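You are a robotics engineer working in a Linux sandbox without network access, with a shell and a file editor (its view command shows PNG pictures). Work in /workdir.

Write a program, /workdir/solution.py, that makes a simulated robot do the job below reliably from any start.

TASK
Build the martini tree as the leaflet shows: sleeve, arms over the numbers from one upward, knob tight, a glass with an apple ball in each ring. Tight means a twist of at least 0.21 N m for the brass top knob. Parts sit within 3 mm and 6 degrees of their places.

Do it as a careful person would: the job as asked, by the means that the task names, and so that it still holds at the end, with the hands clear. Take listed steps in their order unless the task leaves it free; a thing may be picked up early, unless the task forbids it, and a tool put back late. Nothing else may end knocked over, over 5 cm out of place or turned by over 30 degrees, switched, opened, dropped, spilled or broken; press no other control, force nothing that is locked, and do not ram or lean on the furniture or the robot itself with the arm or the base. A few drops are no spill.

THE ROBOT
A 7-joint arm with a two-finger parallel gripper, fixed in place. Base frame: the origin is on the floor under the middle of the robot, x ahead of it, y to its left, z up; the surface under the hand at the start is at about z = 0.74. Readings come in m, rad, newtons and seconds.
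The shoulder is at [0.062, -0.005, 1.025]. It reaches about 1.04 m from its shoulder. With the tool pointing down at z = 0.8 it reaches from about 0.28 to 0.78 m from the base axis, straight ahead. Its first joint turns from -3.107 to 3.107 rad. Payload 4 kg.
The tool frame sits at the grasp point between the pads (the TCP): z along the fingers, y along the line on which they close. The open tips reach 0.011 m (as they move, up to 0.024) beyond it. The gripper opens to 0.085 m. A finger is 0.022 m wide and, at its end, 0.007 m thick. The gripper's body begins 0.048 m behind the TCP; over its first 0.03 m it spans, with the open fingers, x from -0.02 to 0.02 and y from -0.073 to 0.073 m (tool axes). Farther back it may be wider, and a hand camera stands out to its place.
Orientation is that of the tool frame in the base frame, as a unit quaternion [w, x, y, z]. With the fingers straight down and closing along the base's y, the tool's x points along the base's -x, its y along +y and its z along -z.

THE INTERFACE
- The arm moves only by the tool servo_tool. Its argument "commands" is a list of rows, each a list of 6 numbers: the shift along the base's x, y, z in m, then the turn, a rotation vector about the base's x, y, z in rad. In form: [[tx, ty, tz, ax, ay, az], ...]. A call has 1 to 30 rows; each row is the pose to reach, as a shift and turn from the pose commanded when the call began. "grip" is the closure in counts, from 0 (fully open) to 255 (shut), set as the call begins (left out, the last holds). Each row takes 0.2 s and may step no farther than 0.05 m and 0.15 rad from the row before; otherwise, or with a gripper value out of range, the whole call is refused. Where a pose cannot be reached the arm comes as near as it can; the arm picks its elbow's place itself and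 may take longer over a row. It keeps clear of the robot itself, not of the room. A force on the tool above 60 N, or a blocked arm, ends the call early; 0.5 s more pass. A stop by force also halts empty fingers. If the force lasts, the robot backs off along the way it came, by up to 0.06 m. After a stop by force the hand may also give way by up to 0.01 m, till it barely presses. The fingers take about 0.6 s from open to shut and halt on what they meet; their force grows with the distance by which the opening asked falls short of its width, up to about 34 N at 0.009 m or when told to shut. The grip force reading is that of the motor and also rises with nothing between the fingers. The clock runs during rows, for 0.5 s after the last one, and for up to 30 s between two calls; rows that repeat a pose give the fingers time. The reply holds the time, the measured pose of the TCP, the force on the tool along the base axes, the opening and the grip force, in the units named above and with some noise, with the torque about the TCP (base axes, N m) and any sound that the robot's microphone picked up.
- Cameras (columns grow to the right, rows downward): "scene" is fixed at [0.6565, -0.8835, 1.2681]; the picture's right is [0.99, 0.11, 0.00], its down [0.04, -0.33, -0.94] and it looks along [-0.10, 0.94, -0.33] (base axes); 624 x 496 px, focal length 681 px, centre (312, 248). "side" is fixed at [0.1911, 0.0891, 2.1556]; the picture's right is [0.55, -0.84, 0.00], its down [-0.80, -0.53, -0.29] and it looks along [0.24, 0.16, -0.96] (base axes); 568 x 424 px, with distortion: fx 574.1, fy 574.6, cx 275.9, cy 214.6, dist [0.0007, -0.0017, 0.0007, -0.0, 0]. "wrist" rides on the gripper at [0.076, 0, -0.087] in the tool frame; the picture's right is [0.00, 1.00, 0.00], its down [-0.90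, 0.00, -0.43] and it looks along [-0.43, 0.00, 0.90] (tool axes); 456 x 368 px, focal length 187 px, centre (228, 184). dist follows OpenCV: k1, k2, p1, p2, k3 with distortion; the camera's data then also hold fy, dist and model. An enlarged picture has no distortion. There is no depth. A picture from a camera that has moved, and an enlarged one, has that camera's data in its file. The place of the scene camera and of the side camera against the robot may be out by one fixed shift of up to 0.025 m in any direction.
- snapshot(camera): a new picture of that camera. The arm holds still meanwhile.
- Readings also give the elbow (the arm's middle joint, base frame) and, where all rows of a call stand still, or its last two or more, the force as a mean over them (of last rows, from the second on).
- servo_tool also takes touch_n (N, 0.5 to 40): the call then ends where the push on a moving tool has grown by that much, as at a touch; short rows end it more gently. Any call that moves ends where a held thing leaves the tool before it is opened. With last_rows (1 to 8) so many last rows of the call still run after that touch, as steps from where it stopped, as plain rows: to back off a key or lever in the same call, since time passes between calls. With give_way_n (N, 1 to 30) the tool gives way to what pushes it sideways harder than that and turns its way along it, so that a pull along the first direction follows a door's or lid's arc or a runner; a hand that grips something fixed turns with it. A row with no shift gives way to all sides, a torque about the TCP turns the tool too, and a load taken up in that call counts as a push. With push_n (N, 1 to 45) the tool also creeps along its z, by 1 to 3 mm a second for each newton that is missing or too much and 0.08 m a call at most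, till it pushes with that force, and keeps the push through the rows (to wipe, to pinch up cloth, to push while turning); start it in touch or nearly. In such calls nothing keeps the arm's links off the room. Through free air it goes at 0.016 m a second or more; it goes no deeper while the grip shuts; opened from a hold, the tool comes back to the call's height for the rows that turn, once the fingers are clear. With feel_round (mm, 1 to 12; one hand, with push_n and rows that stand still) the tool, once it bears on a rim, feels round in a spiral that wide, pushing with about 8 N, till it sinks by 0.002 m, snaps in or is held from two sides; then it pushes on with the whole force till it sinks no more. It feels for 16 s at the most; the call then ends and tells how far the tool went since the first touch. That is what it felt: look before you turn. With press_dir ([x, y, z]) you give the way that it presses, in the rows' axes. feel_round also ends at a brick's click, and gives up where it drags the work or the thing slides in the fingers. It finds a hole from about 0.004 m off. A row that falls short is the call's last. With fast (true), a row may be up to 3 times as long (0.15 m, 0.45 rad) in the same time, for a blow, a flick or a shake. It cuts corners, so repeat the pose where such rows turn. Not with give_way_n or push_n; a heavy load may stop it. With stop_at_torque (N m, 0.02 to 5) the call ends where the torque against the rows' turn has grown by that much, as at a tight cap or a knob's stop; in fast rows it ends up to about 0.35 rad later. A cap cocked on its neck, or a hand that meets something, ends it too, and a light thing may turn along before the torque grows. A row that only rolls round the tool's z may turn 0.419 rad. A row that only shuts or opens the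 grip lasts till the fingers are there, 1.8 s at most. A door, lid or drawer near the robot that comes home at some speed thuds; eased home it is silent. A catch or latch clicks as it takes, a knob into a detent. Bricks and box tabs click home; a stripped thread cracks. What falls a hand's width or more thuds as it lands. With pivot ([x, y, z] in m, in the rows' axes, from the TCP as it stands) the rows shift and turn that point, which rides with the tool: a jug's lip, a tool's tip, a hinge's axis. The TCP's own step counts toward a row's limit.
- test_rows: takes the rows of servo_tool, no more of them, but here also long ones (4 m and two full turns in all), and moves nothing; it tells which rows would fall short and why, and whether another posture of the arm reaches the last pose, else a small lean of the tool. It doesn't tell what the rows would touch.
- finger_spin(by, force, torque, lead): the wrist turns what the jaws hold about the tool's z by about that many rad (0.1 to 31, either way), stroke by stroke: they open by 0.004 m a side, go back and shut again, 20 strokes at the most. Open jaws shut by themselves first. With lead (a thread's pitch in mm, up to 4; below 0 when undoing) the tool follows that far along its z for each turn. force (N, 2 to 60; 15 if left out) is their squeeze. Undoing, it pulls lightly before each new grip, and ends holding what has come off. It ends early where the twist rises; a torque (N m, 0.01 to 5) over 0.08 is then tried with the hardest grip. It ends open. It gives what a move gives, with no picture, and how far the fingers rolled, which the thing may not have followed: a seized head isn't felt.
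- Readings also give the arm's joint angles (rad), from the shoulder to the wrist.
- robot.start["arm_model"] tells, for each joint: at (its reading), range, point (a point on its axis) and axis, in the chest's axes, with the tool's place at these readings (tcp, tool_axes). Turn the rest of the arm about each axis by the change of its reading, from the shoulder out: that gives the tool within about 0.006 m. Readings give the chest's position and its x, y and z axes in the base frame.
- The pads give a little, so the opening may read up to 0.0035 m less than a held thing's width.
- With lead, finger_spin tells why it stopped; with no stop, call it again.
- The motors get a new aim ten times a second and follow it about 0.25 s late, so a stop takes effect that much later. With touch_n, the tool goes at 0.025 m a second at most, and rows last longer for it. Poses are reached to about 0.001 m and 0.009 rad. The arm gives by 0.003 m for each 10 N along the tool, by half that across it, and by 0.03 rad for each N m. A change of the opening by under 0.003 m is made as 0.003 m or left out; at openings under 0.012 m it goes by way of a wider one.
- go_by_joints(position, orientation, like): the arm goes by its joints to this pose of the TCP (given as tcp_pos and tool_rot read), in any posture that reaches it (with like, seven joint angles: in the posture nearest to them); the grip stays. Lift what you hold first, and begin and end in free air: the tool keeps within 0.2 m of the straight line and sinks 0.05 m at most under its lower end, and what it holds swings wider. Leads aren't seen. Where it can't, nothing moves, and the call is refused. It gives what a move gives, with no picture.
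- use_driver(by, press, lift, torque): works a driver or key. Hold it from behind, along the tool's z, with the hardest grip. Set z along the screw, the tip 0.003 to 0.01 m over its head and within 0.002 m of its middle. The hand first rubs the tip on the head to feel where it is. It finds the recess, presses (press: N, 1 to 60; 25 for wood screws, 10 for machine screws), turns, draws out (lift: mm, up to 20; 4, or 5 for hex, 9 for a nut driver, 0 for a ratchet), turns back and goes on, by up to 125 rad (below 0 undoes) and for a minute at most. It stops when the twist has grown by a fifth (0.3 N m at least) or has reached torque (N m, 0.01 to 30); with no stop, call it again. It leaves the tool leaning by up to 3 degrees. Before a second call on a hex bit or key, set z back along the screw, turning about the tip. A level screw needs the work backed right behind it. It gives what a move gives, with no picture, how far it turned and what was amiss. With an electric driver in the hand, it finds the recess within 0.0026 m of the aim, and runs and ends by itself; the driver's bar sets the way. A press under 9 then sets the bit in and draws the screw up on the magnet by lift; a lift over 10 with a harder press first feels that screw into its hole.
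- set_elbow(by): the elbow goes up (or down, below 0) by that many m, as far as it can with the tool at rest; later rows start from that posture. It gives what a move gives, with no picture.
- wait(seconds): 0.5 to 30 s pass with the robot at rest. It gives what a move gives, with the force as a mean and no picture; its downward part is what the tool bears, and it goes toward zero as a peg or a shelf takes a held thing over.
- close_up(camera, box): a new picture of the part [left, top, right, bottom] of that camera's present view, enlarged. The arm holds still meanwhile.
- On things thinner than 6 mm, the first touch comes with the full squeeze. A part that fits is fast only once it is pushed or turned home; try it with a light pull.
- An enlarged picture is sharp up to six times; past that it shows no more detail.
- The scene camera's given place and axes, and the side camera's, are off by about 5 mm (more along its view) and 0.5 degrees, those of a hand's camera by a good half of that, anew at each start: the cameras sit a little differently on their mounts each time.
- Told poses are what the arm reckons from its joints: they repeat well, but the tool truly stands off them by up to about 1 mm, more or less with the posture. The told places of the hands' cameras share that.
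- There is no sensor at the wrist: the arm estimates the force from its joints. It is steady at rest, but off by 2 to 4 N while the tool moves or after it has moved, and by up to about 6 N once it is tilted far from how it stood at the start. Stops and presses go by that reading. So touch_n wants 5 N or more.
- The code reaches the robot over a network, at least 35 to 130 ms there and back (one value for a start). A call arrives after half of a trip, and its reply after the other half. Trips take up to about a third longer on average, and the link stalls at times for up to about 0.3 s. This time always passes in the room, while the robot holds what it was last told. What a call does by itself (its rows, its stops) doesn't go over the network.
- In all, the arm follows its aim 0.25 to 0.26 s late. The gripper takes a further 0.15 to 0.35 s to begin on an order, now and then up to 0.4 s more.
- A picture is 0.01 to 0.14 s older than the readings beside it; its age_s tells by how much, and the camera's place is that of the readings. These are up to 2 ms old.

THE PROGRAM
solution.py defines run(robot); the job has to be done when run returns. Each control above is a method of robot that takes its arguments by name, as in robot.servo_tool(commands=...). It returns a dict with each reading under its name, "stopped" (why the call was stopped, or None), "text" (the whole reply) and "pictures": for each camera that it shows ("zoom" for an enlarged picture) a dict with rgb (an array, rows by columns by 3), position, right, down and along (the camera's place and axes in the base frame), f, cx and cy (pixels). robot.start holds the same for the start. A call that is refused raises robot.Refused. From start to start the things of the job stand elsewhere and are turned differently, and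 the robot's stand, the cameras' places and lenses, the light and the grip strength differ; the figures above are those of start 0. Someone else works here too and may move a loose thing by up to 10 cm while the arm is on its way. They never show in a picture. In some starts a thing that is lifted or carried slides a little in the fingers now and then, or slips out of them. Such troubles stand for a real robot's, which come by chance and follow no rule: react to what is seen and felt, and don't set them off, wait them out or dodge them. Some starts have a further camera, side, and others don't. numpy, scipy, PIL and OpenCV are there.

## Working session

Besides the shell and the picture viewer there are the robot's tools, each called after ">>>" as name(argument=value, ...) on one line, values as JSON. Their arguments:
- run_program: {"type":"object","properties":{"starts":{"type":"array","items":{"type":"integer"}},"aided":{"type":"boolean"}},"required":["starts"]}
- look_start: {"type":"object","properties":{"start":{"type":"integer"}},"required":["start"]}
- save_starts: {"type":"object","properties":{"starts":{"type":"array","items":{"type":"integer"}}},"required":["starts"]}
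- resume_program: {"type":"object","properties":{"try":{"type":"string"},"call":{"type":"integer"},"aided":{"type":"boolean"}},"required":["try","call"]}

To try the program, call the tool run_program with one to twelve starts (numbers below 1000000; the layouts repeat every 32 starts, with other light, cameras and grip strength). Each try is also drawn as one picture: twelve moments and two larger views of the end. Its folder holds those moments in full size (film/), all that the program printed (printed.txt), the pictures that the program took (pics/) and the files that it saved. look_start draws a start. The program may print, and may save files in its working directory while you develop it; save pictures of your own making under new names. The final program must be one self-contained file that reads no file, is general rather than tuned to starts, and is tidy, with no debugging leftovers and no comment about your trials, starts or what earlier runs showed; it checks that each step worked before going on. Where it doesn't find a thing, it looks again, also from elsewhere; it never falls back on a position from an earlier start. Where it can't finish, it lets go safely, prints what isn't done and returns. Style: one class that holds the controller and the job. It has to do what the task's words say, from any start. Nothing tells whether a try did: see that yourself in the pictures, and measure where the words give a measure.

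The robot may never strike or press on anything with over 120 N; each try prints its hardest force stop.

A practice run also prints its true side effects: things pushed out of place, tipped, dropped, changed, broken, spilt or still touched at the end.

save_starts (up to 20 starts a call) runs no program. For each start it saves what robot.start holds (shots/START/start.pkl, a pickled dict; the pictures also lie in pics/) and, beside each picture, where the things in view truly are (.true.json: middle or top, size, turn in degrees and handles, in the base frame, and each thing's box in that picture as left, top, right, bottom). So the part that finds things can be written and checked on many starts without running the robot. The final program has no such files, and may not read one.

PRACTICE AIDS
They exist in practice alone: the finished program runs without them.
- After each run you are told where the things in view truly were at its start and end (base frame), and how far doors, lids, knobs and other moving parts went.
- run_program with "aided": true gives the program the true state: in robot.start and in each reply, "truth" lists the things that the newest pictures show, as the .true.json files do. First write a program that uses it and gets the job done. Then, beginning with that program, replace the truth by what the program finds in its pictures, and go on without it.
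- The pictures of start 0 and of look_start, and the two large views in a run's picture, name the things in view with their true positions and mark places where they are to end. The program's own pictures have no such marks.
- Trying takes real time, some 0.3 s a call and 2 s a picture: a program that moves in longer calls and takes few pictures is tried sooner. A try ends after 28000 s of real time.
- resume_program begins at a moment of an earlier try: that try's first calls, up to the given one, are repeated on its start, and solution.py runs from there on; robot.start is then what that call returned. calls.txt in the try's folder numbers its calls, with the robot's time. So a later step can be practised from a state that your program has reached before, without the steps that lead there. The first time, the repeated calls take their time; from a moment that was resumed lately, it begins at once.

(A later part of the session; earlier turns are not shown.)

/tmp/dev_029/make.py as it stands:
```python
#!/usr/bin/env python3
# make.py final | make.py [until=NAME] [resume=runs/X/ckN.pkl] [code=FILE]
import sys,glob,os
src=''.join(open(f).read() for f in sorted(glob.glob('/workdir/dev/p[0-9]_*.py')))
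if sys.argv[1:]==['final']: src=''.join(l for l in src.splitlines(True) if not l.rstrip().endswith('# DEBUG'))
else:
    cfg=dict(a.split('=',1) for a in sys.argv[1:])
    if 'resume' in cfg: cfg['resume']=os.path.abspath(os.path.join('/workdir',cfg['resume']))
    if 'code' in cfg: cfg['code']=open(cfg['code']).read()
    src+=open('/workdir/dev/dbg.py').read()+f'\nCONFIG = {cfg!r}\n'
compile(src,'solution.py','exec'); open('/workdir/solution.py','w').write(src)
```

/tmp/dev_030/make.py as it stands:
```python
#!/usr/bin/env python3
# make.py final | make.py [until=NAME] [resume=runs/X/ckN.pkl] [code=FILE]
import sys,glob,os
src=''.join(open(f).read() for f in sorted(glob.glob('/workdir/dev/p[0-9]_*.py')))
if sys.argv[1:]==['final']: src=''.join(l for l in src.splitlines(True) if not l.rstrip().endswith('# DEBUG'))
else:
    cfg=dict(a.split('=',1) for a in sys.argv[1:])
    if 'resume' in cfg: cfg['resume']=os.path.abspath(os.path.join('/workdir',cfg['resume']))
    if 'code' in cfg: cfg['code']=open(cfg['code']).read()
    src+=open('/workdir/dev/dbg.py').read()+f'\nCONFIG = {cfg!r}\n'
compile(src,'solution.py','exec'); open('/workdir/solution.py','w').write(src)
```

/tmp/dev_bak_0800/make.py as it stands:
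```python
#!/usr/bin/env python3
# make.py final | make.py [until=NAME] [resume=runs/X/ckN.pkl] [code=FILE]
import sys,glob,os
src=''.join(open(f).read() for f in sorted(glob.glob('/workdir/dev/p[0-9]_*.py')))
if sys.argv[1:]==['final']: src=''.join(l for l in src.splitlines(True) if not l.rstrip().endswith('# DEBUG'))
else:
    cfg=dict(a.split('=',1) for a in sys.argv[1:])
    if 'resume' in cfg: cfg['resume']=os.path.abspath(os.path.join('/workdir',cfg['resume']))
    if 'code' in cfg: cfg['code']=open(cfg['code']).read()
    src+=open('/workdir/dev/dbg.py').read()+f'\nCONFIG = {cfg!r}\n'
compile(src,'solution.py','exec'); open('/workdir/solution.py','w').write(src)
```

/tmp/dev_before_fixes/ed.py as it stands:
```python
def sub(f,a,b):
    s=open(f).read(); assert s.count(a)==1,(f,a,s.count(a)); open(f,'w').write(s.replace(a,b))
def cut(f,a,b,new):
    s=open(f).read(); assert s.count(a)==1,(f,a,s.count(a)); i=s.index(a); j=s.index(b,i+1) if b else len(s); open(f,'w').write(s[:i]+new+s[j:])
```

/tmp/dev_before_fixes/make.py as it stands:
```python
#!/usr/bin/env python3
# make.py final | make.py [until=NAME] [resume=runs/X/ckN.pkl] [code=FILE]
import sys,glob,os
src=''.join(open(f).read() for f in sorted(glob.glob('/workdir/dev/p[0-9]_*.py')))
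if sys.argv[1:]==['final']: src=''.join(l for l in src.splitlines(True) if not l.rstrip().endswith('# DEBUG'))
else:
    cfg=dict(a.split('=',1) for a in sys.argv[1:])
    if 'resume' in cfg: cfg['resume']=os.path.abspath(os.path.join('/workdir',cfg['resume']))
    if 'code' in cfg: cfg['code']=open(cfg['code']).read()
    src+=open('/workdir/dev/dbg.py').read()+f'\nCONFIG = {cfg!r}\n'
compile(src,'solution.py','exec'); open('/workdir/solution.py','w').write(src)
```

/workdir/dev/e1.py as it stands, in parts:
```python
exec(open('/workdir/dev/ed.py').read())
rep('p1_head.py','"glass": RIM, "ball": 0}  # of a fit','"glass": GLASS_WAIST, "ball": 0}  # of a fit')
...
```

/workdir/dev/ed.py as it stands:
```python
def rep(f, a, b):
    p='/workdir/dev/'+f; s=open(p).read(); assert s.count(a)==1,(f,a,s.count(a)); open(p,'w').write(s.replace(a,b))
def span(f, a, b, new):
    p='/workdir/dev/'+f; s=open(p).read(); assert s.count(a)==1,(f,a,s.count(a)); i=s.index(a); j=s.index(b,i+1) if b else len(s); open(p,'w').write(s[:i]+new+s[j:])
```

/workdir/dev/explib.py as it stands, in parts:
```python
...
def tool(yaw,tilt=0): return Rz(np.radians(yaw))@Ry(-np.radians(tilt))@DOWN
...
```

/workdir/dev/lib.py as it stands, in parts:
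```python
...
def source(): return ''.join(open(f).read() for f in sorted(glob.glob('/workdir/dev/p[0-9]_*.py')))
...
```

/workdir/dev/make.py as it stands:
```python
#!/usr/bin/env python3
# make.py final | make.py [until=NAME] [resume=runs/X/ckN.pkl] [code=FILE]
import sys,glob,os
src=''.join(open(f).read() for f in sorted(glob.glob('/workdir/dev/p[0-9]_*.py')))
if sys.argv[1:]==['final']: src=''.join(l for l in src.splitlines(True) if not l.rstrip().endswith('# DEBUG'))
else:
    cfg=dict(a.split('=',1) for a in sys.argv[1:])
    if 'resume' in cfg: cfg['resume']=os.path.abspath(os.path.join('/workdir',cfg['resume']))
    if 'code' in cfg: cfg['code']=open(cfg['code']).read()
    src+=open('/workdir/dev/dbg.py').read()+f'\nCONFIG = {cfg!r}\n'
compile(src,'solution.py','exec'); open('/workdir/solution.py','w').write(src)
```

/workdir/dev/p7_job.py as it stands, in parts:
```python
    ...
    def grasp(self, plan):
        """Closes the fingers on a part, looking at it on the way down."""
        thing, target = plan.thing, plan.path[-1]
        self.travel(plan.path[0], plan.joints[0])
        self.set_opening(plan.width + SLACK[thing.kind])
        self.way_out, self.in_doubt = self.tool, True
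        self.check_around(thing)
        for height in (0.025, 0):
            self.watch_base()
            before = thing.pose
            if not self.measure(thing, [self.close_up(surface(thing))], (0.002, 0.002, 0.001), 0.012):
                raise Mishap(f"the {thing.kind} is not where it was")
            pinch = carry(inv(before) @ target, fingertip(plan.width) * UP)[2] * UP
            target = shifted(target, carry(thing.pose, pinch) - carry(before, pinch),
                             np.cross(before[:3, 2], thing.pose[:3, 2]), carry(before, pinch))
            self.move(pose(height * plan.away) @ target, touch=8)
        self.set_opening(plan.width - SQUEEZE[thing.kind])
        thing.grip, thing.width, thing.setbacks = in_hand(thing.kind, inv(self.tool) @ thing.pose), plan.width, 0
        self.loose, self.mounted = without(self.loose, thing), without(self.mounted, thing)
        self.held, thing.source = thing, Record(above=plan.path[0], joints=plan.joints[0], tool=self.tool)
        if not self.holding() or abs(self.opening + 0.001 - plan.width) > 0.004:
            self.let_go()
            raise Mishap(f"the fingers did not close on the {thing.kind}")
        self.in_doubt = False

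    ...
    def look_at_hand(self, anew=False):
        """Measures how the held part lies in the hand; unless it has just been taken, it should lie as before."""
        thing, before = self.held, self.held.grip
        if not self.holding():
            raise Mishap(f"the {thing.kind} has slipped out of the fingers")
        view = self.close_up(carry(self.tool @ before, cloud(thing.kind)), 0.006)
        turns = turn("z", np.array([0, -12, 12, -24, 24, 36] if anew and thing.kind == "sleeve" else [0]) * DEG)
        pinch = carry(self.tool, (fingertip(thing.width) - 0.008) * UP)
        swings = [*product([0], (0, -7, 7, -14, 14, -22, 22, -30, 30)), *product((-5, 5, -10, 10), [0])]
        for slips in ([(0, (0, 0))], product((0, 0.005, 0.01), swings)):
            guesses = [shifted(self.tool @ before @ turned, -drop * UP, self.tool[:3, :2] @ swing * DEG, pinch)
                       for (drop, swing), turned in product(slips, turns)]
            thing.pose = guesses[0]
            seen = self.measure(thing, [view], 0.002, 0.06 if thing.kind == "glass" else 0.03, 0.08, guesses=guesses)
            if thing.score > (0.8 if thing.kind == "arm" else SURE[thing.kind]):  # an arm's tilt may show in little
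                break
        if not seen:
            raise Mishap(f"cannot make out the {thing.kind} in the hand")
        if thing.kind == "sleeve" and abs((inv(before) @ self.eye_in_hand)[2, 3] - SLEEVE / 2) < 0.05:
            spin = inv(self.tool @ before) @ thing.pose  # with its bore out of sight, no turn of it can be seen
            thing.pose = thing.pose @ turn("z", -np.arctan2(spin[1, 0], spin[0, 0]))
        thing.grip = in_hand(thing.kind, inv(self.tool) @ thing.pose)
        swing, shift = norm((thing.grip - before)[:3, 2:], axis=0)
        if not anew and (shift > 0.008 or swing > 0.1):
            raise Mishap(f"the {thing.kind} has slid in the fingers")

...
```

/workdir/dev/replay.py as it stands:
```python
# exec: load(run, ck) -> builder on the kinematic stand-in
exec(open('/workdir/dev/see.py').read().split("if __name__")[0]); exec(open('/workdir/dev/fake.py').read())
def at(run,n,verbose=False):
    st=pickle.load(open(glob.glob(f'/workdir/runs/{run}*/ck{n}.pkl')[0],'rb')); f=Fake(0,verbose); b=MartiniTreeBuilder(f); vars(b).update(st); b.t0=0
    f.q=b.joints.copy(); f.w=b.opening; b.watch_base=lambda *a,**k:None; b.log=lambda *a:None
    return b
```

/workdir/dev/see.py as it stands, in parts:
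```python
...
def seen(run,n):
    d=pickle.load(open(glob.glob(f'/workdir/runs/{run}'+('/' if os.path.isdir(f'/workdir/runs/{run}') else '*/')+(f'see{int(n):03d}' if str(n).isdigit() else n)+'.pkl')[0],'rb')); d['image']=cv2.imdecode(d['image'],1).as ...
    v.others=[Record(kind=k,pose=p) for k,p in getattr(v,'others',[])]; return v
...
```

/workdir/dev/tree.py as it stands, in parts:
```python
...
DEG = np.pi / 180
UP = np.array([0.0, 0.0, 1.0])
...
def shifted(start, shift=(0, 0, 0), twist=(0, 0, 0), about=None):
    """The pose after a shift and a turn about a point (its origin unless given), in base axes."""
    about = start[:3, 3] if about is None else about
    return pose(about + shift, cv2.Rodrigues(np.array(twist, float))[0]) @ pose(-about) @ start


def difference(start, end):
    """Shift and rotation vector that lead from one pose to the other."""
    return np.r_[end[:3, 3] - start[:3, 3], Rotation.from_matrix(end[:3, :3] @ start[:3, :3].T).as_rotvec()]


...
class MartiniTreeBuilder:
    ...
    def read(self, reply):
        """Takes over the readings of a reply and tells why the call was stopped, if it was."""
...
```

```bash
cd /workdir; export OMP_NUM_THREADS=1; cat > /tmp/e34.py <<'E'
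exec(open('/workdir/dev/ed.py').read())
rep('p7_job.py','''        for slips in ([(0, (0, 0))], product((0, 0.005, 0.01), swings)):
            guesses = [shifted(self.tool @ before @ turned, -drop * UP, self.tool[:3, :2] @ swing * DEG, pinch)
                       for (drop, swing), turned in product(slips, turns)]
            thing.pose = guesses[0]
''','''        slips = [(-drop * UP, swing) for drop, swing in product((0, 0.005, 0.01), swings)]
        slips += [(self.tool[:3, ::2] @ shift, (0, 0)) for shift in product(np.linspace(-0.009, 0.009, 7), repeat=2)]
        for tried in (slips[:1], slips):
            guesses = [shifted(self.tool @ before @ turned, shift, self.tool[:3, :2] @ swing * DEG, pinch)
                       for (shift, swing), turned in product(tried, turns)] + [self.tool @ thing.source.grip]
            thing.pose = guesses[0]
''')
rep('p7_job.py','''        self.held, thing.source = thing, Record(above=plan.path[0], joints=plan.joints[0], tool=self.tool)
''','''        thing.source = Record(above=plan.path[0], joints=plan.joints[0], tool=self.tool, grip=thing.grip)
        self.held = thing
''')
E
python /tmp/e34.py; python dev/make.py; cat > dev/t_a.py <<'E'
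exec(open('/workdir/dev/replay.py').read())
import time
np.set_printoptions(precision=1,suppress=True,linewidth=200)
for run,ck,n0,ns in (('045_start87',183,17,(19,21,28,32)),('045_start78',558,105,(106,))):
  for n in ns:
    b=at(run,ck); v=seen(run,n); v0=seen(run,n0); b.tool=v.tool; b.close_up=lambda *a:v; b.holding=lambda:True
    b.held.source.grip=inv(v0.tool)@v0.before; g0=b.held.grip; t=time.time()
    try: b.look_at_hand()
    except Mishap as m: print(m)
    print(run,n,'%.2f'%b.held.score,difference(g0,b.held.grip)*[1000,1000,1000,57,57,57],'%.1f s'%(time.time()-t))
E
python dev/t_a.py; dev/lg 045_start76 588 640 200 | cut -c1-150 | grep -v "touch_n': [68]"; dev/lg 045_start82 589 620 200 | cut -c1-150 | grep -v "touch_n': [68]"
```

```text
045_start87 19 0.89 [-5.7 -0.5 -2.6  2.3  2.6 -1.3] 4.3 s
045_start87 21 0.90 [-5.9 -0.8 -2.8  2.4  2.3 -1.2] 4.9 s
045_start87 28 0.83 [-6.  -0.7 -1.9  2.1  2.9 -1.3] 4.4 s
the arm has slid in the fingers
045_start87 32 0.91 [-5.9 -1.4 -1.2  2.7  5.8 -1.7] 4.2 s
045_start78 106 0.80 [ 0.3 -1.5  0.  -0.1  0.3 -0. ] 0.5 s
 588 1013.7 SEE 115 glass 0.87 d[ 0.2 1.1 -1.6] r[2.6 0.1 0.1] at[733. 81.9 758.2] tilt 85.5
 590 1016.1 sv [0. 0. 0. 0. 0. 0.] {'grip': 110} -> p[734.5 -11.3 774.8] F[-2.3 0.5 1.7] w55.6/24
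 591 1018.1 sv [-0.1 -0. 79.7 5.4 -1. 3. ] {} -> p[735.2 -11.1 854.9] F[-0.7 1. 0.5] w55.6/24
 592 1020.2 SEE 116 glass(held) 0.85 d[-1.8 2.3 -5. ] r[ 4. 0.1 -1.6] at[733.2 84.7 836.9] tilt 89.5
 592 1020.2 CHECKPOINT ck592 STEP glass 4 held glass
 597 1030.1 SEE 117 glass(held) 0.79 d[2. 1.1 1.5] r[-0.4 0.3 0. ] at[456.3 458.9 969.2] tilt 0.5
 598 1030.1 SEE 118 arm 0.87 d[-1.2 0.4 0.2] r[ 0.1 -0.2 -0.7] at[406.1 386. 935. ] tilt 0.0
 601 1034.2 sv [ 0.1 0. -19.1 0.2 0.5 -0.6] {'touch_n': 5} -> p[ 425. 469.6 1036.3] F[-2. 1.8 0.7] w55.6/24 STOP row 5: 
 604 1039.0 SEE 119 glass(held) 0.80 d[-0. 0.1 -0. ] r[ 0. -0.1 0. ] at[456.5 459.1 969.2] tilt 0.5
 607 1042.5 sv [ 0. -0.1 -19.1 -0.6 -0.4 1.2] {'touch_n': 5} -> p[ 425.6 469.7 1036.4] F[-3.8 1. 3.2] w55.6/24 STOP row 5: 
 610 1047.3 SEE 120 glass(held) 0.82 d[-0.3 0.5 0.2] r[ 0.2 -0.2 0. ] at[456. 460.2 968.9] tilt 0.3
 613 1050.8 sv [ 0. -0. -18.8 1.1 0.6 0.2] {'touch_n': 5} -> p[ 426.2 470.8 1036.4] F[-3.4 2.2 2.7] w55.6/24 STOP row 5: 
 616 1055.5 SEE 121 glass(held) 0.80 d[-0.3 -0.1 -0.1] r[-0. 0.1 -0. ] at[456.3 459.7 968.7] tilt 0.2
 619 1059.1 sv [ -0.2 -0.1 -19. -0.9 -0.5 -0. ] {'touch_n': 5} -> p[ 424.8 470. 1036.4] F[-2.4 1.8 0.5] w55.6/24 STOP row 5: 
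 622 1063.8 SEE 122 glass(held) 0.78 d[-0. -0.2 0. ] r[-0.2 0.1 -0. ] at[456. 458.8 968.6] tilt 0.5
 625 1067.3 sv [ -0. 0. -19.1 0.2 0.6 -0.9] {'touch_n': 5} -> p[ 427.7 469. 1022. ] F[-1.8 2.5 0.1] w55.6/24
 626 1069.5 sv [ -1.4 0.8 -45.9 0.2 0.6 -0.9] {'touch_n': 5} -> p[426.2 469.3 976.5] F[-1.7 0. 1.5] w55.6/24
 627 1072.2 SEE 123 glass(held) 0.80 d[-0. 0.4 0.2] r[ 0. -0.1 0.2] at[442.9 462.6 882.5] tilt 0.2
 628 1072.2 sv [ 0. -0.1 -12.2 0.1 2.4 -3.7] {'touch_n': 5} -> p[427.9 469.2 974.3] F[ 0.2 -0.4 -0.3] w55.6/25 STOP row 4: 
 629 1074.5 sv [ -1.9 0.5 -10.1 3.7 4.1 2.4] {'touch_n': 7} -> p[429.1 468.6 972.6] F[-0.6 0. -1. ] w55.6/24 STOP row 4: 
 630 1075.8 sv [0. 0. 0. 0. 0. 0.] {'grip': 51} -> p[429. 468.6 972.5] F[-1.5 0.6 -0.9] w68.4/0
 631 1077.0 sv [-48.2 26.5 43.3 0. 0. 0. ] {} -> p[ 380.2 494.8 1016.1] F[-1.4 1.4 -0.6] w68.4/0
 632 1079.0 SEE 124 glass 0.80 d[-0.1 0.5 0.2] r[ 1. -0.3 -0. ] at[442.4 464.3 870.2] tilt 1.0
 632 1079.0 CHECKPOINT ck632 STEP ball 0 
 589 1034.2 SEE 112 glass 0.82 d[-0.5 -0.3 -0.2] r[-0.1 0.4 -0. ] at[369.1 313.3 841.1] tilt 0.4
 589 1034.2 CHECKPOINT ck589 STEP glass 4 
 589 1034.2 PICK glass at [825. 105.5 762.4] cost 6.1 lean -132 to park
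 596 1051.2 sv [0. 0. 0. 0. 0. 0.] {'grip': 51} -> p[841. 87. 856.6] F[-0.8 -2. -0.7] w68.9/0
 599 1051.9 SEE 113 glass 0.56 d[ 2.5 -0.6 0.3] r[-0.2 -0.2 -0.2] at[794.2 141.6 756. ] tilt 82.3
 602 1055.4 SEE 114 glass 0.55 d[-1.2 0.7 1. ] r[1. 0.9 0.1] at[792.8 142.4 758.1] tilt 83.6
 604 1057.7 sv [0. 0. 0. 0. 0. 0.] {'grip': 110} -> p[843.4 86.9 776.7] F[ 0.5 -1.5 -2. ] w54.0/18
 605 1059.1 sv [ 0.4 -0. 79.9 -3. -3.3 -0.8] {} -> p[843.3 86.7 856.1] F[ 0.1 -1.4 -2.1] w54.0/18
 606 1061.3 SEE 115 glass(held) 0.29 NOT THERE d[0. 0. 0.] r[0. 0. 0.] at[792.7 142.1 837.3] tilt 83.4
 606 1061.3 SEE 116 glass(held) 0.29 NOT THERE d[0. 0. 0.] r[0. 0. 0.] at[792.7 142.1 837.3] tilt 83.4
 606 1061.3 MISHAP cannot make out the glass in the hand
 608 1065.7 CHECKPOINT ck608 STEP glass 4 held glass
 613 1074.7 SEE 117 glass(held) 0.34 NOT THERE d[0. 0. 0.] r[0. 0. 0.] at[416.4 128.4 819.6] tilt 84.2
 613 1074.7 SEE 118 glass(held) 0.34 NOT THERE d[0. 0. 0.] r[0. 0. 0.] at[416.4 128.4 819.6] tilt 84.2
 615 1079.8 sv [0. 0. 0. 0. 0. 0.] {'grip': 51} -> p[351. 166.2 775.6] F[ 0.3 0.7 -2.7] w68.0/0
 616 1081.0 sv [ 45.7 -25.6 46.7 1. -0.3 -3.5] {} -> p[397.3 140.1 822.9] F[-0.5 0.5 -2.6] w68.0/0
 617 1083.0 SEE 119 glass 0.58 d[ 2.3 -2.8 -0.7] r[0.1 0.2 0.3] at[418.1 124.8 757.5] tilt 83.7
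 617 1083.0 CHECKPOINT ck617 STEP glass 4 
 617 1083.0 PICK glass at [375. 149.6 763. ] cost 2.0 lean 36 
```

```bash
cd /workdir
python dev/make.py
```

```text
(no output)
```

>>> run_program(starts=[96,99,100,103,109,111,90,92,93,123])

```text
start 96: the program ran to its end; ended at 1176 s after 672 calls; force stops 0; side effects: none; picture: runs/046_start96/film.png
truly, at the start (base frame, m): martini tree base middle [0.484, 0.395, 0.858], turned -18.0 degrees; long brass sleeve middle [0.357, 0.507, 0.783], turned -107.0 degrees; brass tree arm middle [0.197, 0.457, 0.762], turned 142.0 degrees; tasting glass middle [0.725, 0.288, 0.79], turned -49.0 degrees; apple ball middle [0.625, 0.02, 0.759], turned 128.0 degrees; brass tree arm middle [0.235, 0.506, 0.762], turned 142.0 degrees; tasting glass middle [0.662, 0.232, 0.79], turned -49.0 degrees; apple ball middle [0.669, 0.098, 0.762], turned 29.0 degrees; brass tree arm middle [0.273, 0.555, 0.762], turned 142.0 degrees; tasting glass middle [0.598, 0.176, 0.79], turned -49.0 degrees; apple ball middle [0.524, 0.148, 0.759], turned 39.0 degrees; brass tree arm middle [0.312, 0.604, 0.762], turned 142.0 degrees; tasting glass middle [0.825, 0.225, 0.79], turned 10.0 degrees; apple ball middle [0.567, 0.112, 0.759], turned -59.0 degrees; brass tree arm middle [0.343, 0.674, 0.762], turned 151.0 degrees; tasting glass middle [0.721, 0.164, 0.79], turned -49.0 degrees
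truly, at the end (base frame, m): martini tree base middle [0.484, 0.395, 0.858], turned -18.0 degrees; long brass sleeve middle [0.484, 0.395, 0.789], turned -108.0 degrees; brass tree arm middle [0.522, 0.423, 0.894], turned 36.0 degrees; tasting glass middle [0.458, 0.476, 0.884], turned -118.0 degrees; apple ball middle [0.399, 0.396, 0.936], turned 176.0 degrees; brass tree arm middle [0.522, 0.367, 0.866], turned -36.0 degrees; tasting glass middle [0.553, 0.445, 0.857], turned 38.0 degrees; apple ball middle [0.457, 0.315, 0.824], turned -122.0 degrees; brass tree arm middle [0.47, 0.441, 0.922], turned 108.0 degrees; tasting glass middle [0.457, 0.315, 0.801], turned 51.0 degrees; apple ball middle [0.458, 0.476, 0.907], turned 68.0 degrees; brass tree arm middle [0.437, 0.395, 0.95], turned 180.0 degrees; tasting glass middle [0.399, 0.396, 0.913], turned -22.0 degrees; apple ball middle [0.553, 0.445, 0.88], turned 36.0 degrees; brass tree arm middle [0.469, 0.35, 0.838], turned -108.0 degrees; tasting glass middle [0.552, 0.346, 0.829], turned -36.0 degrees
The martini tree is built.
real 1482 cpu 169 calls 670

start 99: the program ran to its end; ended at 1967 s after 1088 calls; force stops 0; side effects: none; picture: runs/046_start99/film.png
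truly, at the start (base frame, m): martini tree base middle [0.492, 0.282, 0.858], turned -90.0 degrees; long brass sleeve middle [0.323, 0.409, 0.783], turned 16.0 degrees; brass tree arm middle [0.107, 0.416, 0.762], turned 112.0 degrees; tasting glass middle [0.809, 0.213, 0.782], turned -19.0 degrees; apple ball middle [0.498, 0.023, 0.759], turned -46.0 degrees; brass tree arm middle [0.188, 0.443, 0.762], turned 131.0 degrees; tasting glass middle [0.652, 0.27, 0.763], turned 3.0 degrees; apple ball middle [0.607, 0.01, 0.759], turned 179.0 degrees; brass tree arm middle [0.235, 0.484, 0.762], turned 131.0 degrees; tasting glass middle [0.557, 0.067, 0.79], turned -46.0 degrees; apple ball middle [0.57, -0.016, 0.759], turned 180.0 degrees; brass tree arm middle [0.282, 0.524, 0.762], turned 131.0 degrees; tasting glass middle [0.742, 0.122, 0.79], turned -46.0 degrees; apple ball middle [0.591, -0.086, 0.759], turned 50.0 degrees; brass tree arm middle [0.337, 0.687, 0.754], turned -171.0 degrees; tasting glass middle [0.681, 0.062, 0.79], turned -46.0 degrees
truly, at the end (base frame, m): martini tree base middle [0.532, 0.322, 0.858], turned -87.0 degrees; long brass sleeve middle [0.533, 0.323, 0.789], turned -33.0 degrees; brass tree arm middle [0.52, 0.277, 0.866], turned -105.0 degrees; tasting glass middle [0.448, 0.318, 0.801], turned -29.0 degrees; apple ball middle [0.51, 0.241, 0.851], turned -58.0 degrees; brass tree arm middle [0.569, 0.352, 0.922], turned 39.0 degrees; tasting glass middle [0.502, 0.402, 0.913], turned 173.0 degrees; apple ball middle [0.598, 0.376, 0.908], turned -156.0 degrees; brass tree arm middle [0.572, 0.297, 0.894], turned -33.0 degrees; tasting glass middle [0.598, 0.376, 0.885], turned -46.0 degrees; apple ball middle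 [0.604, 0.276, 0.88], turned -178.0 degrees; brass tree arm middle [0.485, 0.32, 0.838], turned -177.0 degrees; tasting glass middle [0.604, 0.276, 0.857], turned -9.0 degrees; apple ball middle [0.502, 0.401, 0.936], turned 93.0 degrees; brass tree arm middle [0.515, 0.366, 0.95], turned 111.0 degrees; tasting glass middle [0.51, 0.241, 0.828], turned -180.0 degrees
Trying again: the base has been moved.
Trying again: the held thing left the tool.
Trying again: the held thing left the tool.
The martini tree is built.
real 2339 cpu 406 calls 1081

start 100: the program ran to its end; ended at 1656 s after 1041 calls; force stops 0; side effects: none; picture: runs/046_start100/film.png
truly, at the start (base frame, m): martini tree base middle [0.495, -0.014, 0.858], turned 132.0 degrees; long brass sleeve middle [0.443, 0.156, 0.783], turned 135.0 degrees; brass tree arm middle [0.297, 0.23, 0.762], turned -119.0 degrees; tasting glass middle [0.668, -0.334, 0.782], turned -169.0 degrees; apple ball middle [0.323, -0.169, 0.751], turned -21.0 degrees; brass tree arm middle [0.393, 0.263, 0.762], turned 90.0 degrees; tasting glass middle [0.502, -0.158, 0.763], turned 177.0 degrees; apple ball middle [0.328, -0.366, 0.759], turned -149.0 degrees; brass tree arm middle [0.455, 0.263, 0.762], turned 90.0 degrees; tasting glass middle [0.4, -0.24, 0.79], turned -90.0 degrees; apple ball middle [0.273, -0.302, 0.751], turned -82.0 degrees; brass tree arm middle [0.517, 0.263, 0.762], turned 90.0 degrees; tasting glass middle [0.57, -0.33, 0.79], turned -90.0 degrees; apple ball middle [0.377, -0.305, 0.759], turned -90.0 degrees; brass tree arm middle [0.629, 0.284, 0.76], turned 123.0 degrees; tasting glass middle [0.485, -0.33, 0.79], turned -90.0 degrees
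truly, at the end (base frame, m): martini tree base middle [0.495, -0.014, 0.858], turned 132.0 degrees; long brass sleeve middle [0.495, -0.014, 0.789], turned -103.0 degrees; brass tree arm middle [0.448, -0.019, 0.894], turned -174.0 degrees; tasting glass middle [0.476, -0.097, 0.885], turned -66.0 degrees; apple ball middle [0.568, -0.057, 0.936], turned 28.0 degrees; brass tree arm middle [0.536, -0.038, 0.95], turned -31.0 degrees; tasting glass middle [0.568, -0.057, 0.913], turned -152.0 degrees; apple ball middle [0.476, -0.097, 0.908], turned -104.0 degrees; brass tree arm middle [0.485, -0.061, 0.922], turned -103.0 degrees; tasting glass middle [0.461, 0.063, 0.829], turned -61.0 degrees; apple ball middle [0.41, -0.023, 0.88], turned 1.0 degrees; brass tree arm middle [0.53, 0.017, 0.838], turned 41.0 degrees; tasting glass middle [0.41, -0.022, 0.857], turned -47.0 degrees; apple ball middle [0.461, 0.063, 0.852], turned -11.0 degrees; brass tree arm middle [0.476, 0.029, 0.866], turned 114.0 degrees; tasting glass middle [0.558, 0.042, 0.8], turned -124.0 degrees
Trying again: stopped in row 5: the held thing left the tool.
Trying again: the glass is not where it was.
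The martini tree is built.
real 2030 cpu 263 calls 1040

start 103: the program ran to its end; ended at 1215 s after 701 calls; force stops 0; side effects: none; picture: runs/046_start103/film.png
truly, at the start (base frame, m): martini tree base middle [0.481, 0.255, 0.858], turned -147.0 degrees; long brass sleeve middle [0.268, 0.26, 0.783], turned -122.0 degrees; brass tree arm middle [0.192, 0.344, 0.762], turned 137.0 degrees; tasting glass middle [0.702, 0.169, 0.79], turned -46.0 degrees; apple ball middle [0.525, 0.033, 0.759], turned -22.0 degrees; brass tree arm middle [0.235, 0.389, 0.762], turned 137.0 degrees; tasting glass middle [0.641, 0.109, 0.79], turned -46.0 degrees; apple ball middle [0.571, -0.062, 0.759], turned -172.0 degrees; brass tree arm middle [0.277, 0.434, 0.762], turned 137.0 degrees; tasting glass middle [0.58, 0.05, 0.79], turned -46.0 degrees; apple ball middle [0.499, -0.001, 0.759], turned -69.0 degrees; brass tree arm middle [0.32, 0.479, 0.762], turned 137.0 degrees; tasting glass middle [0.877, 0.137, 0.782], turned 15.0 degrees; apple ball middle [0.53, -0.031, 0.759], turned -67.0 degrees; brass tree arm middle [0.387, 0.561, 0.762], turned -4.0 degrees; tasting glass middle [0.77, -0.031, 0.763], turned 39.0 degrees
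truly, at the end (base frame, m): martini tree base middle [0.481, 0.255, 0.858], turned -147.0 degrees; long brass sleeve middle [0.481, 0.255, 0.789], turned -165.0 degrees; brass tree arm middle [0.51, 0.292, 0.95], turned 51.0 degrees; tasting glass middle [0.476, 0.171, 0.856], turned 162.0 degrees; apple ball middle [0.476, 0.17, 0.879], turned 0.0 degrees; brass tree arm middle [0.455, 0.295, 0.838], turned 123.0 degrees; tasting glass middle [0.399, 0.233, 0.828], turned 0.0 degrees; apple ball middle [0.56, 0.224, 0.908], turned -170.0 degrees; brass tree arm middle [0.478, 0.208, 0.894], turned -93.0 degrees; tasting glass middle [0.435, 0.326, 0.801], turned -58.0 degrees; apple ball middle [0.534, 0.321, 0.936], turned -34.0 degrees; brass tree arm middle [0.525, 0.238, 0.922], turned -21.0 degrees; tasting glass middle [0.56, 0.224, 0.885], turned 65.0 degrees; apple ball middle [0.399, 0.233, 0.851], turned -28.0 degrees; brass tree arm middle [0.435, 0.243, 0.866], turned -165.0 degrees; tasting glass middle [0.534, 0.321, 0.913], turned -8.0 degrees
The martini tree is built.
real 1602 cpu 159 calls 699

start 109: the program ran to its end; ended at 1253 s after 674 calls; force stops 0; side effects: none; picture: runs/046_start109/film.png
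truly, at the start (base frame, m): martini tree base middle [0.362, 0.417, 0.858], turned 53.0 degrees; long brass sleeve middle [0.233, 0.531, 0.783], turned 1.0 degrees; brass tree arm middle [0.06, 0.414, 0.76], turned -65.0 degrees; tasting glass middle [0.682, 0.315, 0.782], turned 68.0 degrees; apple ball middle [0.483, 0.022, 0.759], turned -106.0 degrees; brass tree arm middle [0.099, 0.525, 0.762], turned 138.0 degrees; tasting glass middle [0.526, 0.226, 0.79], turned -45.0 degrees; apple ball middle [0.476, 0.089, 0.759], turned 94.0 degrees; brass tree arm middle [0.141, 0.571, 0.762], turned 138.0 degrees; tasting glass middle [0.466, 0.165, 0.79], turned -45.0 degrees; apple ball middle [0.49, 0.071, 0.759], turned 150.0 degrees; brass tree arm middle [0.182, 0.617, 0.762], turned 138.0 degrees; tasting glass middle [0.78, 0.273, 0.782], turned -58.0 degrees; apple ball middle [0.524, 0.054, 0.759], turned 137.0 degrees; brass tree arm middle [0.22, 0.763, 0.754], turned 134.0 degrees; tasting glass middle [0.59, 0.162, 0.79], turned -45.0 degrees
truly, at the end (base frame, m): martini tree base middle [0.362, 0.417, 0.858], turned 53.0 degrees; long brass sleeve middle [0.362, 0.418, 0.789], turned -37.0 degrees; brass tree arm middle [0.401, 0.444, 0.866], turned 35.0 degrees; tasting glass middle [0.277, 0.419, 0.884], turned -76.0 degrees; apple ball middle [0.431, 0.466, 0.851], turned -53.0 degrees; brass tree arm middle [0.347, 0.373, 0.95], turned -109.0 degrees; tasting glass middle [0.337, 0.498, 0.857], turned 141.0 degrees; apple ball middle [0.277, 0.419, 0.907], turned 154.0 degrees; brass tree arm middle [0.315, 0.418, 0.922], turned 179.0 degrees; tasting glass middle [0.431, 0.466, 0.828], turned -40.0 degrees; apple ball middle [0.334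, 0.337, 0.935], turned -136.0 degrees; brass tree arm middle [0.4, 0.389, 0.838], turned -37.0 degrees; tasting glass middle [0.334, 0.337, 0.912], turned 26.0 degrees; apple ball middle [0.337, 0.498, 0.88], turned -153.0 degrees; brass tree arm middle [0.348, 0.463, 0.894], turned 107.0 degrees; tasting glass middle [0.429, 0.366, 0.801], turned 135.0 degrees
The martini tree is built.
real 1643 cpu 166 calls 672

start 111: the program ran to its end; ended at 1198 s after 671 calls; force stops 0; side effects: none; picture: runs/046_start111/film.png
truly, at the start (base frame, m): martini tree base middle [0.391, 0.468, 0.858], turned -126.0 degrees; long brass sleeve middle [0.251, 0.592, 0.783], turned 173.0 degrees; brass tree arm middle [0.056, 0.505, 0.762], turned 167.0 degrees; tasting glass middle [0.565, 0.39, 0.79], turned -40.0 degrees; apple ball middle [0.4, 0.211, 0.759], turned -40.0 degrees; brass tree arm middle [0.092, 0.605, 0.762], turned 135.0 degrees; tasting glass middle [0.51, 0.325, 0.79], turned -40.0 degrees; apple ball middle [0.459, 0.154, 0.759], turned 60.0 degrees; brass tree arm middle [0.136, 0.649, 0.762], turned 135.0 degrees; tasting glass middle [0.455, 0.26, 0.79], turned -40.0 degrees; apple ball middle [0.551, 0.116, 0.751], turned 69.0 degrees; brass tree arm middle [0.18, 0.693, 0.762], turned 135.0 degrees; tasting glass middle [0.724, 0.351, 0.782], turned 172.0 degrees; apple ball middle [0.496, 0.205, 0.762], turned -164.0 degrees; brass tree arm middle [0.312, 0.783, 0.754], turned 35.0 degrees; tasting glass middle [0.578, 0.267, 0.79], turned -40.0 degrees
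truly, at the end (base frame, m): martini tree base middle [0.391, 0.468, 0.858], turned -126.0 degrees; long brass sleeve middle [0.391, 0.468, 0.789], turned 144.0 degrees; brass tree arm middle [0.406, 0.423, 0.894], turned -71.0 degrees; tasting glass middle [0.322, 0.517, 0.8], turned -80.0 degrees; apple ball middle [0.416, 0.549, 0.936], turned 3.0 degrees; brass tree arm middle [0.405, 0.513, 0.95], turned 72.0 degrees; tasting glass middle [0.418, 0.388, 0.857], turned 71.0 degrees; apple ball middle [0.418, 0.388, 0.88], turned 59.0 degrees; brass tree arm middle [0.438, 0.469, 0.922], turned 0.0 degrees; tasting glass middle [0.323, 0.418, 0.829], turned -51.0 degrees; apple ball middle [0.476, 0.469, 0.908], turned 114.0 degrees; brass tree arm middle [0.353, 0.44, 0.866], turned -144.0 degrees; tasting glass middle [0.416, 0.549, 0.913], turned -162.0 degrees; apple ball middle [0.322, 0.518, 0.823], turned -29.0 degrees; brass tree arm middle [0.352, 0.496, 0.838], turned 144.0 degrees; tasting glass middle [0.476, 0.469, 0.885], turned -38.0 degrees
The martini tree is built.
real 1579 cpu 162 calls 669

start 90: the program ran to its end; ended at 1175 s after 677 calls; force stops 0; side effects: none; picture: runs/046_start90/film.png
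truly, at the start (base frame, m): martini tree base middle [0.494, 0.254, 0.858], turned -73.0 degrees; long brass sleeve middle [0.433, 0.432, 0.754], turned 45.0 degrees; brass tree arm middle [0.139, 0.35, 0.762], turned 162.0 degrees; tasting glass middle [0.684, 0.202, 0.79], turned -45.0 degrees; apple ball middle [0.546, -0.029, 0.759], turned -69.0 degrees; brass tree arm middle [0.194, 0.437, 0.762], turned 133.0 degrees; tasting glass middle [0.624, 0.141, 0.79], turned -45.0 degrees; apple ball middle [0.592, -0.047, 0.762], turned -45.0 degrees; brass tree arm middle [0.24, 0.479, 0.762], turned 133.0 degrees; tasting glass middle [0.564, 0.08, 0.79], turned -45.0 degrees; apple ball middle [0.629, -0.028, 0.759], turned -61.0 degrees; brass tree arm middle [0.285, 0.521, 0.762], turned 133.0 degrees; tasting glass middle [0.789, 0.129, 0.79], turned 148.0 degrees; apple ball middle [0.67, 0.012, 0.759], turned 118.0 degrees; brass tree arm middle [0.364, 0.639, 0.759], turned 59.0 degrees; tasting glass middle [0.688, 0.078, 0.79], turned -45.0 degrees
truly, at the end (base frame, m): martini tree base middle [0.494, 0.254, 0.858], turned -73.0 degrees; long brass sleeve middle [0.494, 0.254, 0.789], turned -20.0 degrees; brass tree arm middle [0.467, 0.293, 0.95], turned 125.0 degrees; tasting glass middle [0.545, 0.321, 0.885], turned -61.0 degrees; apple ball middle [0.413, 0.23, 0.824], turned 177.0 degrees; brass tree arm middle [0.523, 0.291, 0.922], turned 52.0 degrees; tasting glass middle [0.491, 0.169, 0.828], turned 14.0 degrees; apple ball middle [0.574, 0.226, 0.88], turned 16.0 degrees; brass tree arm middle [0.493, 0.206, 0.866], turned -92.0 degrees; tasting glass middle [0.413, 0.23, 0.801], turned 17.0 degrees; apple ball middle [0.545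, 0.321, 0.908], turned -20.0 degrees; brass tree arm middle [0.448, 0.24, 0.838], turned -164.0 degrees; tasting glass middle [0.445, 0.323, 0.913], turned 59.0 degrees; apple ball middle [0.491, 0.169, 0.851], turned 148.0 degrees; brass tree arm middle [0.539, 0.238, 0.894], turned -19.0 degrees; tasting glass middle [0.574, 0.226, 0.857], turned -41.0 degrees
The martini tree is built.
real 1519 cpu 172 calls 672

start 92: the program ran to its end; ended at 1331 s after 797 calls; force stops 0; side effects: none; picture: runs/046_start92/film.png
truly, at the start (base frame, m): martini tree base middle [0.54, 0.311, 0.858], turned -80.0 degrees; long brass sleeve middle [0.264, 0.349, 0.783], turned -93.0 degrees; brass tree arm middle [0.143, 0.423, 0.762], turned 134.0 degrees; tasting glass middle [0.714, 0.233, 0.79], turned -45.0 degrees; apple ball middle [0.512, 0.072, 0.759], turned 157.0 degrees; brass tree arm middle [0.239, 0.446, 0.762], turned 141.0 degrees; tasting glass middle [0.654, 0.173, 0.79], turned -45.0 degrees; apple ball middle [0.574, 0.03, 0.759], turned -45.0 degrees; brass tree arm middle [0.278, 0.494, 0.762], turned 141.0 degrees; tasting glass middle [0.594, 0.113, 0.79], turned -45.0 degrees; apple ball middle [0.63, -0.037, 0.759], turned 159.0 degrees; brass tree arm middle [0.317, 0.542, 0.762], turned 141.0 degrees; tasting glass middle [0.854, 0.232, 0.782], turned 64.0 degrees; apple ball middle [0.643, 0.016, 0.759], turned -140.0 degrees; brass tree arm middle [0.363, 0.682, 0.754], turned 123.0 degrees; tasting glass middle [0.718, 0.11, 0.79], turned -45.0 degrees
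truly, at the end (base frame, m): martini tree base middle [0.54, 0.311, 0.858], turned -80.0 degrees; long brass sleeve middle [0.541, 0.311, 0.789], turned 118.0 degrees; brass tree arm middle [0.533, 0.264, 0.866], turned -99.0 degrees; tasting glass middle [0.6, 0.372, 0.885], turned 9.0 degrees; apple ball middle [0.457, 0.297, 0.823], turned 20.0 degrees; brass tree arm middle [0.518, 0.353, 0.95], turned 118.0 degrees; tasting glass middle [0.617, 0.273, 0.857], turned 70.0 degrees; apple ball middle [0.528, 0.227, 0.852], turned -60.0 degrees; brass tree arm middle [0.573, 0.345, 0.922], turned 45.0 degrees; tasting glass middle [0.457, 0.297, 0.8], turned 25.0 degrees; apple ball middle [0.6, 0.372, 0.908], turned -159.0 degrees; brass tree arm middle [0.583, 0.29, 0.894], turned -26.0 degrees; tasting glass middle [0.501, 0.386, 0.912], turned 133.0 degrees; apple ball middle [0.617, 0.274, 0.88], turned -116.0 degrees; brass tree arm middle [0.494, 0.303, 0.838], turned -170.0 degrees; tasting glass middle [0.528, 0.227, 0.829], turned -4.0 degrees
The martini tree is built.
real 1683 cpu 178 calls 792

start 93: the program ran to its end; ended at 1508 s after 866 calls; force stops 0; side effects: none; picture: runs/046_start93/film.png
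truly, at the start (base frame, m): martini tree base middle [0.581, 0.279, 0.858], turned -94.0 degrees; long brass sleeve middle [0.421, 0.421, 0.783], turned -46.0 degrees; brass tree arm middle [0.217, 0.367, 0.762], turned 134.0 degrees; tasting glass middle [0.884, 0.225, 0.782], turned -7.0 degrees; apple ball middle [0.706, -0.044, 0.759], turned 39.0 degrees; brass tree arm middle [0.262, 0.41, 0.762], turned 134.0 degrees; tasting glass middle [0.689, 0.119, 0.79], turned -43.0 degrees; apple ball middle [0.613, -0.027, 0.759], turned -43.0 degrees; brass tree arm middle [0.307, 0.453, 0.762], turned 134.0 degrees; tasting glass middle [0.63, 0.058, 0.79], turned -43.0 degrees; apple ball middle [0.63, -0.066, 0.759], turned -115.0 degrees; brass tree arm middle [0.351, 0.496, 0.762], turned 134.0 degrees; tasting glass middle [0.882, 0.09, 0.782], turned -161.0 degrees; apple ball middle [0.67, -0.045, 0.759], turned 43.0 degrees; brass tree arm middle [0.396, 0.539, 0.762], turned 134.0 degrees; tasting glass middle [0.754, 0.058, 0.79], turned -43.0 degrees
truly, at the end (base frame, m): martini tree base middle [0.581, 0.279, 0.858], turned -94.0 degrees; long brass sleeve middle [0.581, 0.28, 0.789], turned -40.0 degrees; brass tree arm middle [0.57, 0.325, 0.95], turned 104.0 degrees; tasting glass middle [0.561, 0.362, 0.913], turned -82.0 degrees; apple ball middle [0.549, 0.201, 0.852], turned 58.0 degrees; brass tree arm middle [0.534, 0.283, 0.838], turned 176.0 degrees; tasting glass middle [0.646, 0.225, 0.857], turned 43.0 degrees; apple ball middle [0.561, 0.362, 0.936], turned -3.0 degrees; brass tree arm middle [0.621, 0.304, 0.922], turned 32.0 degrees; tasting glass middle [0.55, 0.201, 0.829], turned -48.0 degrees; apple ball middle [0.653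, 0.324, 0.907], turned -72.0 degrees; brass tree arm middle [0.564, 0.236, 0.866], turned -112.0 degrees; tasting glass middle [0.653, 0.325, 0.884], turned -103.0 degrees; apple ball middle [0.646, 0.225, 0.88], turned 52.0 degrees; brass tree arm middle [0.618, 0.249, 0.894], turned -40.0 degrees; tasting glass middle [0.497, 0.286, 0.8], turned 11.0 degrees
Trying again: stopped in row 7: the held thing left the tool.
Trying again: the arm is not where it was.
The martini tree is built.
real 1874 cpu 229 calls 865

start 123: the program ran to its end; ended at 1680 s after 1051 calls; force stops 0; side effects: none; picture: runs/046_start123/film.png
truly, at the start (base frame, m): martini tree base middle [0.578, 0.254, 0.858], turned 165.0 degrees; long brass sleeve middle [0.479, 0.355, 0.754], turned -140.0 degrees; brass tree arm middle [0.347, 0.222, 0.759], turned -33.0 degrees; tasting glass middle [0.796, 0.15, 0.79], turned -47.0 degrees; apple ball middle [0.622, 0.027, 0.759], turned 153.0 degrees; brass tree arm middle [0.279, 0.39, 0.762], turned 134.0 degrees; tasting glass middle [0.734, 0.092, 0.79], turned -47.0 degrees; apple ball middle [0.708, -0.106, 0.759], turned -159.0 degrees; brass tree arm middle [0.324, 0.432, 0.762], turned 134.0 degrees; tasting glass middle [0.672, 0.033, 0.79], turned -47.0 degrees; apple ball middle [0.639, -0.063, 0.759], turned -119.0 degrees; brass tree arm middle [0.368, 0.475, 0.762], turned 134.0 degrees; tasting glass middle [0.852, -0.043, 0.763], turned -160.0 degrees; apple ball middle [0.7, -0.03, 0.759], turned -47.0 degrees; brass tree arm middle [0.462, 0.619, 0.754], turned 132.0 degrees; tasting glass middle [0.796, 0.026, 0.79], turned -47.0 degrees
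truly, at the end (base frame, m): martini tree base middle [0.578, 0.254, 0.858], turned 165.0 degrees; long brass sleeve middle [0.578, 0.254, 0.789], turned 2.0 degrees; brass tree arm middle [0.625, 0.257, 0.95], turned 3.0 degrees; tasting glass middle [0.608, 0.175, 0.885], turned -19.0 degrees; apple ball middle [0.663, 0.258, 0.935], turned -161.0 degrees; brass tree arm middle [0.541, 0.225, 0.894], turned -142.0 degrees; tasting glass middle [0.512, 0.203, 0.857], turned 70.0 degrees; apple ball middle [0.511, 0.202, 0.88], turned -148.0 degrees; brass tree arm middle [0.595, 0.21, 0.922], turned -70.0 degrees; tasting glass middle [0.6, 0.336, 0.8], turned -90.0 degrees; apple ball middle [0.608, 0.175, 0.908], turned -84.0 degrees; brass tree arm middle [0.539, 0.28, 0.866], turned 147.0 degrees; tasting glass middle [0.663, 0.258, 0.912], turned 48.0 degrees; apple ball middle [0.6, 0.336, 0.823], turned -19.0 degrees; brass tree arm middle [0.59, 0.3, 0.838], turned 75.0 degrees; tasting glass middle [0.507, 0.301, 0.828], turned -108.0 degrees
Trying again: the glass is not where it was let go.
Trying again: found no glass that can be gripped.
The martini tree is built.
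real 2139 cpu 308 calls 1050
```

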